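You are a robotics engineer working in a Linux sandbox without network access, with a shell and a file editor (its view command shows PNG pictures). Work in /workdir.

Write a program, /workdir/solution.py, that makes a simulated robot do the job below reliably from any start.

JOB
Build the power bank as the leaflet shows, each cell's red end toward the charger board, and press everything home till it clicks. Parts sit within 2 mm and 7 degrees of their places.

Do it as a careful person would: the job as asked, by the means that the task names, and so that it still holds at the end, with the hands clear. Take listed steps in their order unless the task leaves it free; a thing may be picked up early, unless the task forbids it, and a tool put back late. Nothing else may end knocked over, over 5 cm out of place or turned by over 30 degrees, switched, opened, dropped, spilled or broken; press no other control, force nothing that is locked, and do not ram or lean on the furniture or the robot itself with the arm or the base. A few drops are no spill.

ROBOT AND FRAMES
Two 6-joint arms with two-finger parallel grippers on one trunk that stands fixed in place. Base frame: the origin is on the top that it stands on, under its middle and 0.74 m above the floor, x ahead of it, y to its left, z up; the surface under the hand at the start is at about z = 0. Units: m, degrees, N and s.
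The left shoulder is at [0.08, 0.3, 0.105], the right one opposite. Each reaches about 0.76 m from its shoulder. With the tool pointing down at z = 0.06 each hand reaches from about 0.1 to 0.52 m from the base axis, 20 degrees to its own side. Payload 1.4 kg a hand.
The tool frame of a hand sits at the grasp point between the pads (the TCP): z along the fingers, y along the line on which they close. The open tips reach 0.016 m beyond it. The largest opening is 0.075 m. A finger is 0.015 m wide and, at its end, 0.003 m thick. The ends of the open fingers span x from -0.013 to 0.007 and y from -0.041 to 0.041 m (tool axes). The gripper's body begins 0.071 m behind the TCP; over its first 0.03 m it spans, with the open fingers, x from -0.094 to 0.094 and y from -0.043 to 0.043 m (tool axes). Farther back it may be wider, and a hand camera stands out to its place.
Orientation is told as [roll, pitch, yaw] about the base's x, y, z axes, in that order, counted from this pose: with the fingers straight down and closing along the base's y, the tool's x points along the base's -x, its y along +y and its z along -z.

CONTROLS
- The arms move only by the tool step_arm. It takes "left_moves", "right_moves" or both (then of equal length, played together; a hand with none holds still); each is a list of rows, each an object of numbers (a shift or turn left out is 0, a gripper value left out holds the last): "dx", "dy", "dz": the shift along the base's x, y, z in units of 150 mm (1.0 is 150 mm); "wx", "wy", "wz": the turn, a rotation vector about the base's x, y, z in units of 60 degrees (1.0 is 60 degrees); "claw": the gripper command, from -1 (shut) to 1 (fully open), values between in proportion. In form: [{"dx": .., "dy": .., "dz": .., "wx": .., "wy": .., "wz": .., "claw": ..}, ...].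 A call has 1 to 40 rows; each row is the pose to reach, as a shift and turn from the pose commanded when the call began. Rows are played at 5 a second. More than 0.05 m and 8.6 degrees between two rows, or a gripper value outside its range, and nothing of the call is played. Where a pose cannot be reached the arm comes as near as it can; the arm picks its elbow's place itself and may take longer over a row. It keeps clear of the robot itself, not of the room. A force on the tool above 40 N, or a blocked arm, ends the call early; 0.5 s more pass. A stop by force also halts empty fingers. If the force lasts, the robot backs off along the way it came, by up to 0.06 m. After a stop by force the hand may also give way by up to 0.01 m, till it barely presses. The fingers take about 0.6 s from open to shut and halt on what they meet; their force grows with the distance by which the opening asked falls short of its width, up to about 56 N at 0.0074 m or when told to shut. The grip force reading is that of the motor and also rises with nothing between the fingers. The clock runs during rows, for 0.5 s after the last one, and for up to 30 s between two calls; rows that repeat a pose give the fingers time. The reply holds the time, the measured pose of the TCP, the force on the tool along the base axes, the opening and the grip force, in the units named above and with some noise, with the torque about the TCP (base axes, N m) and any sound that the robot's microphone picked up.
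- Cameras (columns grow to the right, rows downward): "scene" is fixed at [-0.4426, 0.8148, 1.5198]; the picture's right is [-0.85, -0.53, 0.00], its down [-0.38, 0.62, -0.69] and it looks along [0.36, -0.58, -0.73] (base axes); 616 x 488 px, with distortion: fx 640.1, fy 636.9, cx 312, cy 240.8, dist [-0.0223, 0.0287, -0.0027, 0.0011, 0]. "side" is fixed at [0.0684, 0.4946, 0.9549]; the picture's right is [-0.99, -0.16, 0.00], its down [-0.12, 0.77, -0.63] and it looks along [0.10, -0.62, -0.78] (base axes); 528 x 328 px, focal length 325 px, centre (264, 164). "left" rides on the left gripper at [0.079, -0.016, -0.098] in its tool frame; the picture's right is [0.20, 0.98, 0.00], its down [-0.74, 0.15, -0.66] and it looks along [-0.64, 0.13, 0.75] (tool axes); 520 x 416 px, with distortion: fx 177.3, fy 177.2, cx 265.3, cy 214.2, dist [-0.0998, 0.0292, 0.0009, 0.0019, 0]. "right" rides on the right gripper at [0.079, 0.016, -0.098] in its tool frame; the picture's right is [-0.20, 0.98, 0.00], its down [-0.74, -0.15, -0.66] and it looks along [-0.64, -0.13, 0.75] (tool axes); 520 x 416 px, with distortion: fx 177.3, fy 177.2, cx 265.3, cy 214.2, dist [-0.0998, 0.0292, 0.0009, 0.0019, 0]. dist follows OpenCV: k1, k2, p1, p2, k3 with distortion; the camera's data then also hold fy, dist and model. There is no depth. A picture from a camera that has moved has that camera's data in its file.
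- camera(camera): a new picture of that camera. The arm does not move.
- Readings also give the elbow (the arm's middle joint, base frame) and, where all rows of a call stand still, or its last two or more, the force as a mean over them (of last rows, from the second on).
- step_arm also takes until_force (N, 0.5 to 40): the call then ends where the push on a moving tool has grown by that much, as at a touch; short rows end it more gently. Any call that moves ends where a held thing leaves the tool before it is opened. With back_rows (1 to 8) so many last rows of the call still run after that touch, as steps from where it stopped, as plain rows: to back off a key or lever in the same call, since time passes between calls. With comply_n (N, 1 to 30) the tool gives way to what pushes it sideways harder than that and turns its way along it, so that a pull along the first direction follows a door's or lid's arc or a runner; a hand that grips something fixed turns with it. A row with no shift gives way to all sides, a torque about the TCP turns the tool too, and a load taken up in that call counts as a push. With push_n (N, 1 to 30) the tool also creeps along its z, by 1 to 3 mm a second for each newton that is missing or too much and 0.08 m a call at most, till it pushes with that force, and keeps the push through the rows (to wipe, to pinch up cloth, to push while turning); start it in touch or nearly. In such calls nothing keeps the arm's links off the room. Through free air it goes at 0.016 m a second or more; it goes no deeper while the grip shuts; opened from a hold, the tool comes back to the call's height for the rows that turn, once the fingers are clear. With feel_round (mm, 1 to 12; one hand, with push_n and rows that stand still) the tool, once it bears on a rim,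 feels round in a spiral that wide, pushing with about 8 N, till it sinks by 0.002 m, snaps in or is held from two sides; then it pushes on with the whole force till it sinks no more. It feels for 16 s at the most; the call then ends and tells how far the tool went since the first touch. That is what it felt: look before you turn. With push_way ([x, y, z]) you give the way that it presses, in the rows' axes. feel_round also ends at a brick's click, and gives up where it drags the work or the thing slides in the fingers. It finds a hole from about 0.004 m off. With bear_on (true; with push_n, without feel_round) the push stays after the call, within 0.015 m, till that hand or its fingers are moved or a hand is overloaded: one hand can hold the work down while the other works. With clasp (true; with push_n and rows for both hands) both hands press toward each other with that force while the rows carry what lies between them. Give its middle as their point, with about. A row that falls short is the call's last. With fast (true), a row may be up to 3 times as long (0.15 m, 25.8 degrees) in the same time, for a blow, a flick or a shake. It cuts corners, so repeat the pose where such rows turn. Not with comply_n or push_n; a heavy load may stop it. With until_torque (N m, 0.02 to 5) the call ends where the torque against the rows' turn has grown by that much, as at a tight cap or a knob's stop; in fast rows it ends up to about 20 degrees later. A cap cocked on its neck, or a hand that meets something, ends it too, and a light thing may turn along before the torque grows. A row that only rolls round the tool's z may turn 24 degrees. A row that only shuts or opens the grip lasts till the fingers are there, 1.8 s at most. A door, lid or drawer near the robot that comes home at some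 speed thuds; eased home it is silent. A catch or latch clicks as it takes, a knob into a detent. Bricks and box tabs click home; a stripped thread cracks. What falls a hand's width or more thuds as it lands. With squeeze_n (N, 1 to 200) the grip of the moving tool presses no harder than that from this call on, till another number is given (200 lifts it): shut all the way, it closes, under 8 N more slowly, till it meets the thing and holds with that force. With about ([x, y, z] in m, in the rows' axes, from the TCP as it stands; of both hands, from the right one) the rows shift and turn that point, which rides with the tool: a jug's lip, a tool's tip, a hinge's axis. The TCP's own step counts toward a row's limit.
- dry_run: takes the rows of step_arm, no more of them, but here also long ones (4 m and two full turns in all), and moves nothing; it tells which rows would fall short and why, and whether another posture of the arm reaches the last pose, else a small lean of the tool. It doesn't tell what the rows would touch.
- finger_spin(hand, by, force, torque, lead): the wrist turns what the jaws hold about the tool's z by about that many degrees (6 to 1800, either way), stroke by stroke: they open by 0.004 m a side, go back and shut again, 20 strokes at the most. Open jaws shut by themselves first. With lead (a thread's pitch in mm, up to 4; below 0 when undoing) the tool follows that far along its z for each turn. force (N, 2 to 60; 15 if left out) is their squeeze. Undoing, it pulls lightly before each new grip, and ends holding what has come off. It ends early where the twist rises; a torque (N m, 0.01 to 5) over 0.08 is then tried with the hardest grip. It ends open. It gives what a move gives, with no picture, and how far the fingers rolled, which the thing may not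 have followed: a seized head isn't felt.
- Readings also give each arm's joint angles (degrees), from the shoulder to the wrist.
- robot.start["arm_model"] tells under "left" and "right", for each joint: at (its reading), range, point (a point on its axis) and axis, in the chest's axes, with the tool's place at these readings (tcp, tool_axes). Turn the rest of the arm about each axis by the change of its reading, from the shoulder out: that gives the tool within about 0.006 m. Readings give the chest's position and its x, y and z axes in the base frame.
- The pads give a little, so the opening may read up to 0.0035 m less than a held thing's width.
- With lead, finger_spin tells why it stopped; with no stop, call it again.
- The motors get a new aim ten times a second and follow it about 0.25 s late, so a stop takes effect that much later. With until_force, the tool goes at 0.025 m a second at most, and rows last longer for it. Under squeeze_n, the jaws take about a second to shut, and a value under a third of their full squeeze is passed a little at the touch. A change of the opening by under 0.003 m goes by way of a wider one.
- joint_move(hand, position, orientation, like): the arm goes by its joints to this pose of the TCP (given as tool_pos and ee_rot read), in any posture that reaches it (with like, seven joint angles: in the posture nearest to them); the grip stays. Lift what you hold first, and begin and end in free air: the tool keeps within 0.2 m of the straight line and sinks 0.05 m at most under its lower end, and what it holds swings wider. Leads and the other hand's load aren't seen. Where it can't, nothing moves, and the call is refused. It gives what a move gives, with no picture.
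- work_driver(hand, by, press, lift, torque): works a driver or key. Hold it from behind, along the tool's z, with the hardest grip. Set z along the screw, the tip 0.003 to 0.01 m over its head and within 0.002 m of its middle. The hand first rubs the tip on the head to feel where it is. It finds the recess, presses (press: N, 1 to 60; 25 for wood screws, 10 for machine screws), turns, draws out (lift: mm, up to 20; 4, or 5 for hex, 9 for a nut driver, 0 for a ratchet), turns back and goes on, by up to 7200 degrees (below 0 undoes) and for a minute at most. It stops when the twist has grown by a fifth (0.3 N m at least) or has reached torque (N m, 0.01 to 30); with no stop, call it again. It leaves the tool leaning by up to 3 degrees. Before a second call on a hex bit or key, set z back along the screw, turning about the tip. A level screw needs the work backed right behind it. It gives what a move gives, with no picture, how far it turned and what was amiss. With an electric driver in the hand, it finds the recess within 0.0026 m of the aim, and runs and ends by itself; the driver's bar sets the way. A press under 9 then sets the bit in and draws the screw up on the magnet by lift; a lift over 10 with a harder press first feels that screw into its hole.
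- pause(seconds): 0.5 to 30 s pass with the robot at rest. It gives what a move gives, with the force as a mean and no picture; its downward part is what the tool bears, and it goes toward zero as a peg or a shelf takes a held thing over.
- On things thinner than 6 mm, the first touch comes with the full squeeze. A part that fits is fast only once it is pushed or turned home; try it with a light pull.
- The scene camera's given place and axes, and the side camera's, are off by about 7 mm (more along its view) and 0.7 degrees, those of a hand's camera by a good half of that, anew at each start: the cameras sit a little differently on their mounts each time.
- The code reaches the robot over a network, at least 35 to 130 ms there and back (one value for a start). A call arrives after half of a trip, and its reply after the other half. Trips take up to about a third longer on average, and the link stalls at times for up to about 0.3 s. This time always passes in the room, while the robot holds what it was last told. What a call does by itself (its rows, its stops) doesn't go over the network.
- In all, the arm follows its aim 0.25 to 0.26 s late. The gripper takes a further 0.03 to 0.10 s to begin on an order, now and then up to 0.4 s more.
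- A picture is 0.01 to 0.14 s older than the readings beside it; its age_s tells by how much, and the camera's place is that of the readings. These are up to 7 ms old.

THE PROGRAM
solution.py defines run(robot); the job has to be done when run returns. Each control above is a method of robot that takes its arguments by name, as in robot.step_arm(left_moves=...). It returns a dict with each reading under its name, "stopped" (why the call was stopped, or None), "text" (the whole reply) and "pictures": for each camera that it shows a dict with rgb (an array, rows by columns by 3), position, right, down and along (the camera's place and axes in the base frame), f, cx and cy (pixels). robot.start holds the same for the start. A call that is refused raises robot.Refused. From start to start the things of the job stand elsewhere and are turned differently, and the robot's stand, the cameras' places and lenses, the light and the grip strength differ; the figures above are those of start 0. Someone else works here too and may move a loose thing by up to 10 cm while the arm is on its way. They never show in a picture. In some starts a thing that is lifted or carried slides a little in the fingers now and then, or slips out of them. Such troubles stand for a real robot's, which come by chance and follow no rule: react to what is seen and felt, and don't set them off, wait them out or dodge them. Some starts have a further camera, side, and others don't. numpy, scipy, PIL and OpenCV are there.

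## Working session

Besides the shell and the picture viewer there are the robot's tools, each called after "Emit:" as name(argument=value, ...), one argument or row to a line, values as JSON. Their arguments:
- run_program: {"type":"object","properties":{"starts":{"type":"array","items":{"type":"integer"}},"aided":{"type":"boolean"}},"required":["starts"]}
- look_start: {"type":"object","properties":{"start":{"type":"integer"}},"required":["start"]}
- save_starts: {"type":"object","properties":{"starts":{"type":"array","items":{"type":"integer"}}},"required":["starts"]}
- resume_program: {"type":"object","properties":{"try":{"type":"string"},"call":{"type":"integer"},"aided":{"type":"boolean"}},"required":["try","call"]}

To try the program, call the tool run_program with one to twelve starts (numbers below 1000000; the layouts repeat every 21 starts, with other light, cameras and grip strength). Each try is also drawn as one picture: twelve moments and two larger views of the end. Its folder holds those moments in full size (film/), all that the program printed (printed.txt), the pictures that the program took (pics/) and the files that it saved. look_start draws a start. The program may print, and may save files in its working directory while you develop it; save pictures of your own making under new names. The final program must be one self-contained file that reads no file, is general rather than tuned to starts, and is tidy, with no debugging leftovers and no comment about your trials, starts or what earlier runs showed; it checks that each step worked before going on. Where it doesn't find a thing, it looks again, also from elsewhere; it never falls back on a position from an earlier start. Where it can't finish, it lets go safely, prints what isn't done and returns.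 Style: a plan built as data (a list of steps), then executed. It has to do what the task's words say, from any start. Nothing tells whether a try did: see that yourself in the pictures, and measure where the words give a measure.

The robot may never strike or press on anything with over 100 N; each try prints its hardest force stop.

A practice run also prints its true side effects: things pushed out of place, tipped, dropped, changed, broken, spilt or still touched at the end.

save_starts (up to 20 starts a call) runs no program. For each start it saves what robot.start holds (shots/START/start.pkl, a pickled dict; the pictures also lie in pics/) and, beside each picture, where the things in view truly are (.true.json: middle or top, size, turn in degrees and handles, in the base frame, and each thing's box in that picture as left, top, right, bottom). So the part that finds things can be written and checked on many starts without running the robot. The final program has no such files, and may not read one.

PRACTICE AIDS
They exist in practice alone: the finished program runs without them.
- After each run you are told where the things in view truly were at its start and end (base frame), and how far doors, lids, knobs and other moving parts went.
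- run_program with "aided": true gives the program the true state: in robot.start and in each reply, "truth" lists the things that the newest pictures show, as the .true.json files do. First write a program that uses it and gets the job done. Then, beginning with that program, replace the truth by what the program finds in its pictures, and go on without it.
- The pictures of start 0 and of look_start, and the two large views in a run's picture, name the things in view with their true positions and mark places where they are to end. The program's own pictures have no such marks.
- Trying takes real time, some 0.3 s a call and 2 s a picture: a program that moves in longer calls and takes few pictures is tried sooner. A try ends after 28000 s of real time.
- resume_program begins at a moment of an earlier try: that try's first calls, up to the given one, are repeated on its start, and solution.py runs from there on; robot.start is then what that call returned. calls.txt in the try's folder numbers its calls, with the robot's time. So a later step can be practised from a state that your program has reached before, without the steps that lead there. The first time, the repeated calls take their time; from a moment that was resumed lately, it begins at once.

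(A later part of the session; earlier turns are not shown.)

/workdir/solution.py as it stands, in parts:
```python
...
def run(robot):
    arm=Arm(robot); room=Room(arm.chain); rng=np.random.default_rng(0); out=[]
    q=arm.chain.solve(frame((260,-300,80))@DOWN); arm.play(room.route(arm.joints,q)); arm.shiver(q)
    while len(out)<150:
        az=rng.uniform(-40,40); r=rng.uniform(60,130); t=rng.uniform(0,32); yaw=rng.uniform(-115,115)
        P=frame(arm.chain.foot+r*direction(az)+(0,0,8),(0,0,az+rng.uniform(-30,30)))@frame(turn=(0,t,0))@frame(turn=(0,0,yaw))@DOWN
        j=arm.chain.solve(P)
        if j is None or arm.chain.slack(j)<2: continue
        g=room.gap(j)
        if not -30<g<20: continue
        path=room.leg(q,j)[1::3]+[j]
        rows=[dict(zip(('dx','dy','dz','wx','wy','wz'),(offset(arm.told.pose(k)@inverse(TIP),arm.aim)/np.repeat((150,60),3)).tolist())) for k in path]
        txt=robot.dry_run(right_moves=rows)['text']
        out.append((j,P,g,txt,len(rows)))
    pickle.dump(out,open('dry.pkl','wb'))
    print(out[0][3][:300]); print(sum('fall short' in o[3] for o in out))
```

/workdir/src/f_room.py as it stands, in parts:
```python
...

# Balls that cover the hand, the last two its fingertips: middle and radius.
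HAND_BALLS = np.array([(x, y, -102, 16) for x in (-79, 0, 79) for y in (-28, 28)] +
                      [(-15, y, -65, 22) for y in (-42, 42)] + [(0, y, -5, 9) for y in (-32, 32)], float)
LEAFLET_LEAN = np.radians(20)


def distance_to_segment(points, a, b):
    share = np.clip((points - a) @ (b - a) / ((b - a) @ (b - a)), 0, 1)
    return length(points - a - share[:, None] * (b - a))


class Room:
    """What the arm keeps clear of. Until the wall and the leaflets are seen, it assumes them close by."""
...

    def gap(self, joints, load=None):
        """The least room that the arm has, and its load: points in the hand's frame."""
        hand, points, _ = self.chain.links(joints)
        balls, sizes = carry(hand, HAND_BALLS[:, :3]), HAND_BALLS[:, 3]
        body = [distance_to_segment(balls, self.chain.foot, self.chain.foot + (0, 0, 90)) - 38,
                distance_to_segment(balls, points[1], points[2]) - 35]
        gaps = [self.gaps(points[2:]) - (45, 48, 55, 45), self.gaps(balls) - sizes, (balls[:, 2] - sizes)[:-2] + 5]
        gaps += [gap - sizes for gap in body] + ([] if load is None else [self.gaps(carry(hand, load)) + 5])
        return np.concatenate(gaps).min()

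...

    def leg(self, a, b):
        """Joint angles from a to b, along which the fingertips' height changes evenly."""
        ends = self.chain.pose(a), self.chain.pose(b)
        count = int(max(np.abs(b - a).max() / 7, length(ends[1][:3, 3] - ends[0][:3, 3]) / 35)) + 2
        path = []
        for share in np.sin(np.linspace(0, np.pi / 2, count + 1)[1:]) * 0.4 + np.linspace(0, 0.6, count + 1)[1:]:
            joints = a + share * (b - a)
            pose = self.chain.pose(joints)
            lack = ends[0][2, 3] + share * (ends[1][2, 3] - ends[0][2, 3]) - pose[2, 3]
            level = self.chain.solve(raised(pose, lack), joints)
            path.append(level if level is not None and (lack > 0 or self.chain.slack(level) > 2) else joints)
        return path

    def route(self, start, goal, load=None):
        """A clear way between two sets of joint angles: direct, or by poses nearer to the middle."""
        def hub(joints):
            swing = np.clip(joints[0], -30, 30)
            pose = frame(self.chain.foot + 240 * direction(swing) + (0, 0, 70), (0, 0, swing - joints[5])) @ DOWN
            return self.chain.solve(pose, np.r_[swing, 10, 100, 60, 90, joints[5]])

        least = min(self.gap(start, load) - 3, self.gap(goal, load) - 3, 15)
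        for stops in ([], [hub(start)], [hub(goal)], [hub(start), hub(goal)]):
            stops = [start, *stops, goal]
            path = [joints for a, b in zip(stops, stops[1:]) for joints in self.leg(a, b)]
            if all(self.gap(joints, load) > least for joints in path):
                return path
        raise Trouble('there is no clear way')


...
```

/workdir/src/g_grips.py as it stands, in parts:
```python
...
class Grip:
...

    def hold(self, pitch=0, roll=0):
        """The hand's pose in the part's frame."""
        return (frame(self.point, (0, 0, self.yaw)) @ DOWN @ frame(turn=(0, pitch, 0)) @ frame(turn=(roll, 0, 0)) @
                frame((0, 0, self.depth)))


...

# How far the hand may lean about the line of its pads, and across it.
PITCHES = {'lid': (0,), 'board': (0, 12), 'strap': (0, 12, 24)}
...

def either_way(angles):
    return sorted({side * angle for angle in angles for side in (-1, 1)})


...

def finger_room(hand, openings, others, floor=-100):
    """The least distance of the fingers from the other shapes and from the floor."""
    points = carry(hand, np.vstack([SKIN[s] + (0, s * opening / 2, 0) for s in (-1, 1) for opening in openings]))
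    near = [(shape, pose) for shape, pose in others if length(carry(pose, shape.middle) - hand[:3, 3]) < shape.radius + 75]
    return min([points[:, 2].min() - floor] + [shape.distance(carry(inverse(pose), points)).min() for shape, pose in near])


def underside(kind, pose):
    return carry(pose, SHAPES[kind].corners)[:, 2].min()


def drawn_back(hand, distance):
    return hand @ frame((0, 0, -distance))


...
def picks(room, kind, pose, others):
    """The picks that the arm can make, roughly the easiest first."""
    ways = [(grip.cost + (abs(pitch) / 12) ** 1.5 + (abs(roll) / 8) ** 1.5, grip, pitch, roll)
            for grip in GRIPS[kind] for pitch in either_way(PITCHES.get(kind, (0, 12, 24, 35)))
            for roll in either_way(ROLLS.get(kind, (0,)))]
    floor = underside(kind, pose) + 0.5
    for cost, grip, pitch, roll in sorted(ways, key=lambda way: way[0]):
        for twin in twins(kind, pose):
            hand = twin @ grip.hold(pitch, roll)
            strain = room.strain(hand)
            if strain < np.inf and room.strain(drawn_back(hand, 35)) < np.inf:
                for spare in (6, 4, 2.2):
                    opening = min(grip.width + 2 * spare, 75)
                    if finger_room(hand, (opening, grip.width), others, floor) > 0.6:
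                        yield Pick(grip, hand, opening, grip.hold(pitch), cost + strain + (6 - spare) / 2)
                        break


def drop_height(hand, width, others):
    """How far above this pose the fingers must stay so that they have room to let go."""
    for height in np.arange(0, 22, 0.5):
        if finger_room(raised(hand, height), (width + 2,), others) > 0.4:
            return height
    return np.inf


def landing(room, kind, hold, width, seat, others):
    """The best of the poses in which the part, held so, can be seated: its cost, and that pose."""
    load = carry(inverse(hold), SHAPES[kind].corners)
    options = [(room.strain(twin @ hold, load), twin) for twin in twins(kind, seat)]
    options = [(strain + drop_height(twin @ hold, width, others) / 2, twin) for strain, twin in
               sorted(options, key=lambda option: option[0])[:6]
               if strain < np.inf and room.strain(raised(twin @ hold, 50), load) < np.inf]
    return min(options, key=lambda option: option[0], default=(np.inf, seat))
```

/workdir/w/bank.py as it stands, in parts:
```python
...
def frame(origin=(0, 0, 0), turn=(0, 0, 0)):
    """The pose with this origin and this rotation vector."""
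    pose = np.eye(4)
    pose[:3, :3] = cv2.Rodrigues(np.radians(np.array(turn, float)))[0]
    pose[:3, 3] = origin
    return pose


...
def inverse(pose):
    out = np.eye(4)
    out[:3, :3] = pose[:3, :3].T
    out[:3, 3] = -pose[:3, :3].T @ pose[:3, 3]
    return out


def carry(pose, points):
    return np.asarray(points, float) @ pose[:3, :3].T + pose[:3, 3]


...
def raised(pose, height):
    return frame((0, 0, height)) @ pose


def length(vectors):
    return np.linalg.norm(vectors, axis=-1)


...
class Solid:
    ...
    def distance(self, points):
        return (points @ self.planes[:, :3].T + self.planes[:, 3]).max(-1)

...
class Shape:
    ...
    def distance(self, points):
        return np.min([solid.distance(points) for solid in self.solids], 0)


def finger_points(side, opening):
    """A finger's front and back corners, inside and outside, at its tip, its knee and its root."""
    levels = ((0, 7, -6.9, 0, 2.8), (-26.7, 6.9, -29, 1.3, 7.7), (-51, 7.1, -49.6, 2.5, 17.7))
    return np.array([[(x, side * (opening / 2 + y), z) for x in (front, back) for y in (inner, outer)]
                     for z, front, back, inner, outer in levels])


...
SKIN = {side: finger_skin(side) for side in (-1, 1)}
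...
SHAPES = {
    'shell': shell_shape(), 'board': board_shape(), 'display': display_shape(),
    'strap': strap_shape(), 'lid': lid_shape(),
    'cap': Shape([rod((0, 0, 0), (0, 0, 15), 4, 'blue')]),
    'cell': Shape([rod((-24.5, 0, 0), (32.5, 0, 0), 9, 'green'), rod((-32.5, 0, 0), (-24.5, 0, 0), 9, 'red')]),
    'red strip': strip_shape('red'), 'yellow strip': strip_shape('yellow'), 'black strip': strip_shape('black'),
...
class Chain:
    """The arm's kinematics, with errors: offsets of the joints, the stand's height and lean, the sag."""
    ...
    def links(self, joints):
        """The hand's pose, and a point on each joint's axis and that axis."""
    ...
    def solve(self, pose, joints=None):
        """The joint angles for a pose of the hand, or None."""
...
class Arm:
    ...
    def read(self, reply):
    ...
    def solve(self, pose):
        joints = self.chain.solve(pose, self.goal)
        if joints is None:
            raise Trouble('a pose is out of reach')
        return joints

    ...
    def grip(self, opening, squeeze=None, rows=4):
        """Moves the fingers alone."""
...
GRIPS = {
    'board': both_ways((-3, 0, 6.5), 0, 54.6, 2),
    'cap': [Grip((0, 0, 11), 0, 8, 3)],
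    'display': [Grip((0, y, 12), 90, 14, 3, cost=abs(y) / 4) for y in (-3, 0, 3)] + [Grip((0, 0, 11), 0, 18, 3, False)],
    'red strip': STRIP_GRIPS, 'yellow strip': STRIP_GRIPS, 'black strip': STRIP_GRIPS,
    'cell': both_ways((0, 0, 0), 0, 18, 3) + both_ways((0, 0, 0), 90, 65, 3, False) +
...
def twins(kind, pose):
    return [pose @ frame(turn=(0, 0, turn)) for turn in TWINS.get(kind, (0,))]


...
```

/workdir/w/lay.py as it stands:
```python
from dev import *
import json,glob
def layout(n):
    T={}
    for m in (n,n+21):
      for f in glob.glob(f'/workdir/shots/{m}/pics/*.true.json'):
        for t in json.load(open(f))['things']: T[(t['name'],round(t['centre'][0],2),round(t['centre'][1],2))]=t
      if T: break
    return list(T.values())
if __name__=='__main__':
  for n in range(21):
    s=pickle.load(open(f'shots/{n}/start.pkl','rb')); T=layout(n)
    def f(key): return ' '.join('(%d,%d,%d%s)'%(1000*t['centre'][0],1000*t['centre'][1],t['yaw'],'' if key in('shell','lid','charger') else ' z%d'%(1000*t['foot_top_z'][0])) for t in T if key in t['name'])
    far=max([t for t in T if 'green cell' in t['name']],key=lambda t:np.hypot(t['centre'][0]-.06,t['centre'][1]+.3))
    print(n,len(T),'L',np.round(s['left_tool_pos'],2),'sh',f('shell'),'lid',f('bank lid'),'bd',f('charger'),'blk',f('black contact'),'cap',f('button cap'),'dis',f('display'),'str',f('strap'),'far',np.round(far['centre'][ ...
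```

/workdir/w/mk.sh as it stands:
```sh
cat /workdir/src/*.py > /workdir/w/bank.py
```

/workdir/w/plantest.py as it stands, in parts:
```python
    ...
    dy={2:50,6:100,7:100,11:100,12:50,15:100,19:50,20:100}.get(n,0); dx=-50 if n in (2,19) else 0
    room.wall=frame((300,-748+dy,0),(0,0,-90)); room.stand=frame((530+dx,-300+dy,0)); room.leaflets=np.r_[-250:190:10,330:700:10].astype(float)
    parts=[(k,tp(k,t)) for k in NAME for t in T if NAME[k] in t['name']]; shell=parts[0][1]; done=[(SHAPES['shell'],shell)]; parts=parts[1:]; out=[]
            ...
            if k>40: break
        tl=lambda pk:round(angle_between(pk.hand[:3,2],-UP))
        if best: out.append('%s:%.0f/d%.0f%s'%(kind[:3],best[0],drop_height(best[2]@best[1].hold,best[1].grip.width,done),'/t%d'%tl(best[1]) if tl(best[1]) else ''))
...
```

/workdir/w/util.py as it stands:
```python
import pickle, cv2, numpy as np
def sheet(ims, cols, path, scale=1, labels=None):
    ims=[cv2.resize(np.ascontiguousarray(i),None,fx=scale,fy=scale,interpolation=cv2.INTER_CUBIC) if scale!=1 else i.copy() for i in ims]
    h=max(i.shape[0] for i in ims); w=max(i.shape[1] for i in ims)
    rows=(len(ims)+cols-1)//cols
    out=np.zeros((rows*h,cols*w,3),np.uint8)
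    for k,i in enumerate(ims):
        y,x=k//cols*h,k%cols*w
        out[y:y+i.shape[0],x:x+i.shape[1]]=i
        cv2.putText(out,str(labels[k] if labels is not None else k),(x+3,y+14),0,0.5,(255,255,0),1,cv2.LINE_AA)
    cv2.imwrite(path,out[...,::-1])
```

```bash
cd /workdir && cat > w/t10.py <<'EOF'
from dev import *
from scipy.optimize import differential_evolution
D=pickle.load(open('runs/012_start10/dry.pkl','rb')); s=pickle.load(open('shots/10/start.pkl','rb')); ch=Chain(s)
import re
H=[];A=[];B=[];bad=[]
for j,P,g,txt,n in D:
    hand,pts,_=ch.links(j); H.append(hand); A.append(pts[1]); B.append(pts[2]); bad.append('fall short' in txt)
H,A,B,bad=map(np.array,(H,A,B,bad))
print(set(re.sub(r'[\d.]+','N',d[3])[-170:] for d in D))
def seg(p,a,b):
    d=(b-a)[:,None]; t=np.clip(((p-a[:,None])*d).sum(2)/(d*d).sum(2),0,1); return length(p-a[:,None]-t[...,None]*d)
F=np.tile(ch.foot,(len(H),1))
def gaps(x):
    xc,zc,rc,xr,yr,zr,rr,rk,Rc,hc,rt=x
    balls=np.array([(xc,16,zc,rc),(xr,yr,zr,rr),(xr,-yr,zr,rr),(-15,45,-55,rk),(-15,-45,-55,rk),(0,38,-5,rt),(0,-38,-5,rt)])
    p=np.einsum('nij,kj->nki',H[:,:3,:3],balls[:,:3])+H[:,None,:3,3]
    return np.minimum(seg(p,F,F+(0,0,hc))-Rc,seg(p,A,B)-35)-balls[:,3]
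def loss(x): 
    g=gaps(x).min(1); return np.logaddexp(0,np.where(bad,g,-g)/2).sum()
for seed in range(2):
    r=differential_evolution(loss,[(50,95),(-135,-90),(5,35),(-60,10),(30,110),(-140,-70),(5,45),(5,35),(25,60),(30,120),(3,15)],seed=seed,maxiter=150,popsize=15,tol=1e-3)
    g=gaps(r.x); print(r.x.round(),round(r.fun,1),((g.min(1)<0)!=bad).sum(),np.bincount(g.argmin(1)[bad]),'worst ok-but-bad',g.min(1)[bad].max().round(1))
EOF
python w/t10.py
```

```text
{"t the robot's body; short by N m and N degrees; no clear posture reaches the last pose from here; it does with the tool turned by [-N, N, -N] degrees about the base axes)", "et the robot's body; short by N m and N degrees; no clear posture reaches the last pose from here; it does with the tool turned by [-N, N, N] degrees about the base axes)", "right hand would fall short: row N, N, N, N (row N: the arm would meet the robot's body; short by N m and N degrees; no clear posture reaches the last pose from here)", "right hand would fall short: row N, N (row N: the arm would meet the robot's body; short by N m and N degrees; no clear posture reaches the last pose from here)", "t the robot's body; short by N m and N degrees; no clear posture reaches the last pose from here; it does with the tool turned by [-N, -N, N] degrees about the base axes)", "right hand would fall short: row N (row N: the arm would meet the robot's body; short by N m and N degrees; no clear posture reaches the last pose from here)", "right hand would fall short: row N, N, N (row N: the arm would meet the robot's body; short by N m and N degrees; no clear posture reaches the last pose from here)", "eet the robot's body; short by N m and N degrees; no clear posture reaches the last pose from here; it does with the tool turned by [N, N, N] degrees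 about the base axes)", "et the robot's body; short by N m and N degrees; no clear posture reaches the last pose from here; it does with the tool turned by [N, N, -N] degrees about the base axes)", 'every row is in reach'}
[ 77. -99.  23.   8.  79. -96.  11.  32.  52.  59.   3.] 17.5 10 [33 12 18 18 23  3  1] worst ok-but-bad 2.2
[  77. -100.   23.  -17.   36.  -80.   45.   28.   38.   70.   11.] 17.4 8 [33 32 42  0  0  1] worst ok-but-bad 2.3
```

```bash
cd /workdir && python - <<'EOF'
p='src/f_room.py'; s=open(p).read()
a=s.index("# Balls that cover"); b=s.index("LEAFLET_LEAN")
s=s[:a]+'''# Balls that cover the hand but for its fingers: middle and radius.
HAND_BALLS = np.array([(77, 16, -102, 23), (-45, 0, -110, 45), (-17, 37, -80, 44), (-17, -37, -80, 44),
                       (-15, 45, -55, 28), (-15, -45, -55, 28)], float)
'''+s[b:]
a=s.index("    def gap(self"); b=s.index("    def leg(")
s=s[:a]+'''    def gap(self, joints, load):
        """The least room that the arm has, and its load: the corners of the fingers and of what they hold."""
        hand, points, _ = self.chain.links(joints)
        balls, sizes, load = carry(hand, HAND_BALLS[:, :3]), HAND_BALLS[:, 3], carry(hand, load)
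        column = self.chain.foot, self.chain.foot + (0, 0, 70)
        return np.concatenate([
            self.gaps(points[2:]) - (45, 48, 55, 45), self.gaps(balls) - sizes, self.gaps(load), balls[:, 2] - sizes,
            distance_to_segment(balls, *column) - sizes - 32, distance_to_segment(load, *column) - 40,
            distance_to_segment(balls, points[1], points[2]) - sizes - 29]).min()

    def strain(self, pose, load):
        """How awkward a pose of the hand is; inf if the arm cannot take it."""
        joints = self.chain.solve(pose)
        if joints is None:
            return np.inf
        slack, gap = self.chain.slack(joints), self.gap(joints, load)
        if slack < 2.5 or gap < 8:
            return np.inf
        return abs(joints[5]) / 60 + np.exp((10 - slack) / 5) + np.exp((25 - gap) / 10)

'''+s[b:]
s=s.replace("def route(self, start, goal, load=None)","def route(self, start, goal, load)")
s=s.replace('''def distance_to_segment''','''def load_of(opening, kind=None, hold=None):
    """The corners of the fingers, and of the part that they hold, in the hand's frame."""
    fingers = [finger_points(side, opening)[:2].reshape(-1, 3) for side in (-1, 1)]
    return np.vstack(fingers + ([carry(inverse(hold), SHAPES[kind].corners)] if kind else []))


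def distance_to_segment''')
open(p,'w').write(s)
p='src/g_grips.py'; s=open(p).read()
a=s.index("def finger_room"); b=s.index("def underside")
s=s[:a]+'''def finger_room(hand, openings, others, floor=-100):
    """The least distance of the fingers, and of the rest of the hand, from the other shapes and the floor."""
    skin = [SKIN[s] + (0, s * opening / 2, 0) for s in (-1, 1) for opening in openings]
    points = carry(hand, np.vstack(skin + [HAND_BALLS[:, :3]]))
    sizes = np.r_[np.zeros(len(points) - len(HAND_BALLS)), HAND_BALLS[:, 3]]
    gaps = [(shape.distance(carry(inverse(pose), points)) - sizes).min() for shape, pose in others
            if (length(points - carry(pose, shape.middle)) - sizes).min() < shape.radius + 3]
    return min(gaps + [points[:, 2].min() - floor])


'''+s[b:]
s=s.replace("floor = underside(kind, pose) + 0.5","floor = min(underside(kind, pose), 5) - 0.5")
s=s.replace('''            strain = room.strain(hand)
            if strain < np.inf and room.strain(drawn_back(hand, 35)) < np.inf:''','''            load = load_of(min(grip.width + 12, 75))
            strain = room.strain(hand, load)
            if strain < np.inf and room.strain(drawn_back(hand, 35), load) < np.inf:''')
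s=s.replace("load = carry(inverse(hold), SHAPES[kind].corners)\n    options","load = load_of(width, kind, hold)\n    options")
open(p,'w').write(s)
EOF
sed -i 's/np.r_\[-250:190:10,330:700:10\]/np.r_[-260:170:10,340:700:10]/' w/plantest.py
sh w/mk.sh; (python w/plantest.py 0 1 2 3 4 5 6 7 8 9 10 > /tmp/p1 2>&1 & python w/plantest.py 11 12 13 14 15 16 17 18 19 20 > /tmp/p2 2>&1; wait); cat /tmp/p1 /tmp/p2 | sed -E 's/ (red|yel|bla|str|cel|boa|cap|dis|lid):[0-9]+\/d[0-9]+( |$)/ /g;s/ (red|yel|bla|str|cel|boa|cap|dis|lid):[0-9]+\/d[0-9]+( |$)/ /g'
```

```text
0 12s BOA:STAGE/t0 CAP:NONE[ 545. -113.] bla:7/d8 CEL:STAGE/t12 CEL:STAGE/t0 cel:16/d16/t17 CEL:STAGE/t0 cel:14/d18/t24 str:3/d0/t12 
1 10s BOA:STAGE/t0 cap:5/d0/t12 DIS:STAGE/t0 RED:STAGE/t0 cel:6/d3/t12 cel:16/d16/t12 cel:15/d16/t12 CEL:STAGE/t12 cel:20/d15/t24 CEL:STAGE/t24 str:3/d0/t12 
2 14s cap:8/d0/t16 dis:4/d0/t10 cel:5/d2 cel:6/d3/t12 cel:16/d16/t17 CEL:NONE[ 496. -564.] strap:- 
3 14s cap:- bla:9/d10/t12 cel:5/d3/t12 cel:11/d16/t12 cel:15/d15/t12 
4 15s dis:10/d0/t23 cel:5/d2 cel:10/d15 cel:15/d16/t17 str:3/d2/t12 
5 12s cap:- dis:8/d0/t16 BLA:NONE[475. -86.] cel:8/d3/t12 cel:17/d16/t17 CEL:STAGE/t35 str:4/d2/t10 
6 9s red:2/d0 bla:14/d10/t12 CEL:STAGE/t0 cel:16/d16/t17 cel:17/d16/t17 cel:27/d15/t24 str:4/d0/t12 
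7 15s dis:8/d0/t20 yel:3/d0/t12 BLA:NONE[476.  -7.] cel:9/d2/t12 cel:14/d15/t12 CEL:STAGE/t24 CEL:STAGE/t37 str:5/d2/t10 
8 9s BOA:STAGE/t0 DIS:STAGE/t0 red:15/d4/t35 cel:7/d3/t12 cel:13/d16/t12 cel:13/d16/t12 cel:21/d15/t24 CEL:STAGE/t24 str:5/d2/t10 
9 14s BOA:STAGE/t0 cap:4/d0/t12 DIS:NONE[ 125. -333.] red:9/d2/t24 cel:11/d16/t12 cel:12/d16/t12 cel:28/d18/t37 cel:15/d18/t27 str:3/d0/t12 
10 17s DIS:NONE[ 133. -277.] cel:3/d2 cel:9/d2/t12 cel:15/d16/t17 str:7/d2/t16 
11 14s cap:- dis:9/d0/t26 cel:4/d2 cel:12/d16/t12 cel:16/d16/t17 
12 14s red:1/d0 cel:15/d15/t12 CEL:STAGE/t35 
13 12s dis:4/d0/t10 cel:8/d3/t12 cel:13/d15/t12 cel:20/d5/t37 CEL:STAGE/t35 cel:18/d16/t17 
14 15s dis:10/d0/t23 cel:4/d2 cel:11/d15 cel:21/d15/t24 str:6/d2/t10 
15 14s cap:2/d0/t12 bla:7/d10/t12 cel:5/d3/t12 cel:13/d15/t12 cel:14/d3/t17 cel:15/d15/t12 cel:16/d16/t17 str:4/d2/t10 str:8/d0/t24 
16 10s BOA:STAGE/t0 DIS:STAGE/t0 red:8/d2/t12 cel:24/d16/t17 cel:15/d16/t12 cel:20/d18/t27 CEL:STAGE/t27 str:6/d2/t10 str:7/d0/t24 
17 14s red:1/d0 cel:6/d3/t12 cel:13/d16/t12 cel:22/d15/t24 str:4/d2/t10 str:5/d2/t10 
18 17s cap:5/d2/t24 bla:6/d8 CEL:STAGE/t24 cel:6/d3/t12 str:4/d2/t10 str:9/d0/t24 
19 14s dis:5/d0/t16 cel:8/d2/t12 cel:7/d2/t12 cel:21/d16/t17 cel:16/d16/t17 strap:- 
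20 13s dis:10/d4/t12 cel:4/d2 cel:16/d16/t12 cel:8/d2/t12 CEL:STAGE/t24 cel:25/d15/t24 str:4/d2/t12 
```

```bash
cd /workdir && python - <<'EOF'
p='src/f_room.py'; s=open(p).read()
a=s.index("# Balls that cover"); b=s.index("LEAFLET_LEAN")
s=s[:a]+'''# Balls that cover the hand but for its fingers: middle, radius, and the radius kept from the arm itself.
HAND_BALLS = np.array([(77, 16, -100, 23, 23), (-45, 0, -110, 48, 0), (-17, 36, -80, 26, 45), (-17, -36, -80, 26, 45),
                       (-15, 45, -55, 20, 28), (-15, -45, -55, 20, 28), (-45, 42, -65, 20, 0), (-45, -42, -65, 20, 0)], float)
'''+s[b:]
s=s.replace('''distance_to_segment(balls, *column) - sizes - 32, distance_to_segment(load, *column) - 40,
            distance_to_segment(balls, points[1], points[2]) - sizes - 29]).min()''','''distance_to_segment(balls, *column) - HAND_BALLS[:, 4] - 30, distance_to_segment(load, *column) - 38,
            distance_to_segment(balls, points[1], points[2]) - HAND_BALLS[:, 4] - 27]).min()''')
open(p,'w').write(s)
EOF
sh w/mk.sh; cat > w/t10.py <<'EOF'
from dev import *
D=pickle.load(open('runs/012_start10/dry.pkl','rb')); s=pickle.load(open('shots/10/start.pkl','rb')); ch=Chain(s); room=Room(ch)
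g=np.array([room.gap(d[0],load_of(75)) for d in D]); bad=np.array(['fall short' in d[3] for d in D])
for lo in range(-10,30,4): m=(g>=lo)&(g<lo+4); print(lo,m.sum(),bad[m].sum())
for P in (frame((133,-277,0),(0,0,-156)),frame((125,-333,0),(0,0,-65))):
    R=[]
    for gr in GRIPS['display'][1::2]:
      for tw in twins('display',P):
        for p in range(-36,37,4):
          for r in range(-24,25,6):
            j=ch.solve(tw@gr.hold(p,r))
            if j is not None and ch.slack(j)>2.5: R.append((room.gap(j,load_of(26)),gr.yaw,p,r,j[3],j[5]))
    print(np.array(sorted(R)[::-1][:12]).round())
EOF
python w/t10.py
```

```text
-10 9 9
-6 12 12
-2 15 15
2 21 18
6 11 5
10 9 1
14 10 0
18 7 0
22 6 0
26 1 0
[[  8.  90.  36.  12.  67.  30.]
 [  7.  90.  32.  18.  68.  36.]
 [  6.  90.  24.  24.  69.  46.]
 [  6.  90.  28.  24.  70.  43.]
 [  4.  90.  28.  18.  68.  40.]
 [  3.  90.  36.   6.  66.  26.]
 [  3.  90.  32.  12.  67.  33.]
 [  3.  90.  36.  18.  69.  33.]
 [  2.  90.  20.  24.  69.  50.]
 [  2.  90.  36. -18.  68. -36.]
 [  2.  90.  32.  24.  70.  39.]
 [  2.  90.  32. -24.  69. -43.]]
[[ 20.   0.  24.  12.  67.  24.]
 [ 19.   0.  20.  18.  67.  31.]
 [ 16.   0.  20.  12.  66.  26.]
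 [ 16.   0.  32.   6.  67.  16.]
 [ 16.   0.  28.  12.  67.  22.]
 [ 16.   0.  28.   6.  66.  17.]
 [ 15.   0.  16.  24.  68.  38.]
 [ 15.   0.  24.   6.  66.  19.]
 [ 15.   0.  24.  18.  68.  28.]
 [ 14.   0.  20.   6.  65.  20.]
 [ 14.  90.  20. -24.  69. -40.]
 [ 14.   0.  16.  18.  66.  33.]]
```

```bash
cd /workdir && python - <<'EOF'
p='src/g_grips.py'; s=open(p).read()
a=s.index("def drawn_back"); b=s.index("def drop_height")
s=s[:a]+'''def drawn_back(hand, load, height):
    """The hand drawn back along its fingers until none of its load is under that height."""
    lack = max(0, height - carry(hand, load)[:, 2].min())
    return hand @ frame((0, 0, lack / hand[2, 2]))


@dataclass
class Pick:
    """A grip on a part: the hand's pose in the part's frame, its opening, and its hold once the part is lifted."""
    grip: Grip
    reach: np.ndarray
    opening: float
    hold: np.ndarray
    cost: float


def picks(room, kind, pose, others):
    """The picks that the arm can make, roughly the easiest first."""
    leans = itertools.product(*map(either_way, LEANS.get(kind, ((0, 12, 24), (0,), (0,)))))
    ways = [(grip.cost + sum((np.abs(lean) / (12, 8, 7)) ** 1.5), grip, lean) for lean in leans for grip in GRIPS[kind]]
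    floor = min(underside(kind, pose), 5) - 0.5
    for cost, grip, lean in sorted(ways, key=lambda way: way[0]):
        width = grip.width + abs(lean[2]) / 5
        load = load_of(min(width + 8, 75))
        for twin in twins(kind, np.eye(4)):
            reach = twin @ grip.hold(*lean)
            strain = room.strain(pose @ reach, load)
            if strain < np.inf and room.strain(drawn_back(pose @ reach, load, CRUISE + 8), load) < np.inf:
                for spare in (6, 4, 2.2):
                    opening = min(width + 2 * spare, 75)
                    if finger_room(pose @ reach, (opening, grip.width), others, floor) > 0.6:
                        yield Pick(grip, reach, opening, grip.hold(lean[0]), cost + strain + (6 - spare) / 2)
                        break


'''+s[b:]
s=s.replace('''    def hold(self, pitch=0, roll=0):
        """The hand's pose in the part's frame."""
        return (frame(self.point, (0, 0, self.yaw)) @''','''    def hold(self, pitch=0, roll=0, skew=0):
        """The hand's pose in the part's frame."""
        return (frame(self.point, (0, 0, self.yaw + skew)) @''')
a=s.index("# How far the hand may lean"); b=s.index("def either_way")
s=s[:a]+'''# How far the hand may pitch, roll and skew from a grip. The pads square the part up as they close.
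LEANS = {
    'lid': ((0,), (0,), (0,)), 'board': ((0, 12), (0,), (0,)), 'strap': ((0, 12, 24), (0, 10), (0,)),
    'cell': ((0, 12, 24, 35), (0, 12, 24), (0,)), 'cap': ((0, 12, 24, 35), (0, 10, 20), (0,)),
    'display': ((0, 12, 24, 33), (0, 10, 20), (0, 22)),
}


'''+s[b:]
s=s.replace("room.strain(raised(twin @ hold, 50), load)","room.strain(drawn_back(twin @ hold, load, CRUISE), load)")
open(p,'w').write(s)
p='src/f_room.py'; s=open(p).read()
s=s.replace("LEAFLET_LEAN = np.radians(20)\n","LEAFLET_LEAN = np.radians(22)\nCRUISE = 42\n")
open(p,'w').write(s)
EOF
sed -i 's/tl=lambda pk:round(angle_between(pk.hand\[:3,2\],-UP))/tl=lambda pk:round(angle_between(pk.reach[:3,2],-UP))/' w/plantest.py
sh w/mk.sh; (python w/plantest.py 0 2 5 > /tmp/p1 2>&1 & python w/plantest.py 7 9 10 > /tmp/p2 2>&1; wait); cat /tmp/p1 /tmp/p2
```

```text
0 12s BOA:STAGE/t0 cap:8/d0/t10 dis:3/d0 red:2/d0 yel:2/d0 bla:7/d8 CEL:STAGE/t12 CEL:STAGE/t0 cel:15/d16/t17 CEL:STAGE/t0 cel:9/d15 cel:14/d18/t24 str:3/d2 str:3/d0/t12 lid:2/d0
2 14s boa:6/d9 cap:6/d0/t10 dis:3/d0 red:1/d0 yel:1/d0 bla:5/d8 cel:5/d2 cel:10/d15 cel:10/d15 cel:5/d2/t12 cel:14/d15/t12 CEL:NONE[ 496. -564.] str:2/d2 strap:- lid:3/d0
5 15s boa:7/d9 cap:- dis:7/d0/t16 red:1/d0 yel:1/d0 bla:8/d10/t12 cel:7/d2/t12 cel:10/d15 cel:10/d15 cel:4/d2 cel:15/d16/t17 cel:21/d15/t24 str:3/d2/t10 str:3/d2 lid:3/d0
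7 16s boa:7/d9 cap:0/d0 dis:8/d0/t20 red:1/d0 yel:3/d0/t12 bla:13/d11/t24 cel:8/d3/t17 cel:9/d15 cel:13/d15/t12 CEL:STAGE/t24 cel:9/d15 CEL:STAGE/t27 str:4/d2/t10 str:3/d2 lid:3/d0
9 15s BOA:STAGE/t0 cap:3/d0 DIS:STAGE/t33 red:9/d2/t12 yel:2/d0 bla:7/d8 cel:3/d2 cel:10/d16/t12 cel:12/d16/t12 cel:2/d2 cel:22/d15/t24 cel:16/d18/t24 str:4/d2 str:3/d0/t12 lid:2/d0
10 17s boa:6/d9 cap:1/d0 dis:17/d2/t26 red:1/d0 yel:1/d0 bla:6/d8 cel:3/d2 cel:10/d15 cel:10/d15 cel:7/d2/t12 cel:10/d15 cel:14/d16/t17 str:3/d2 str:5/d2/t10 lid:3/d0
```

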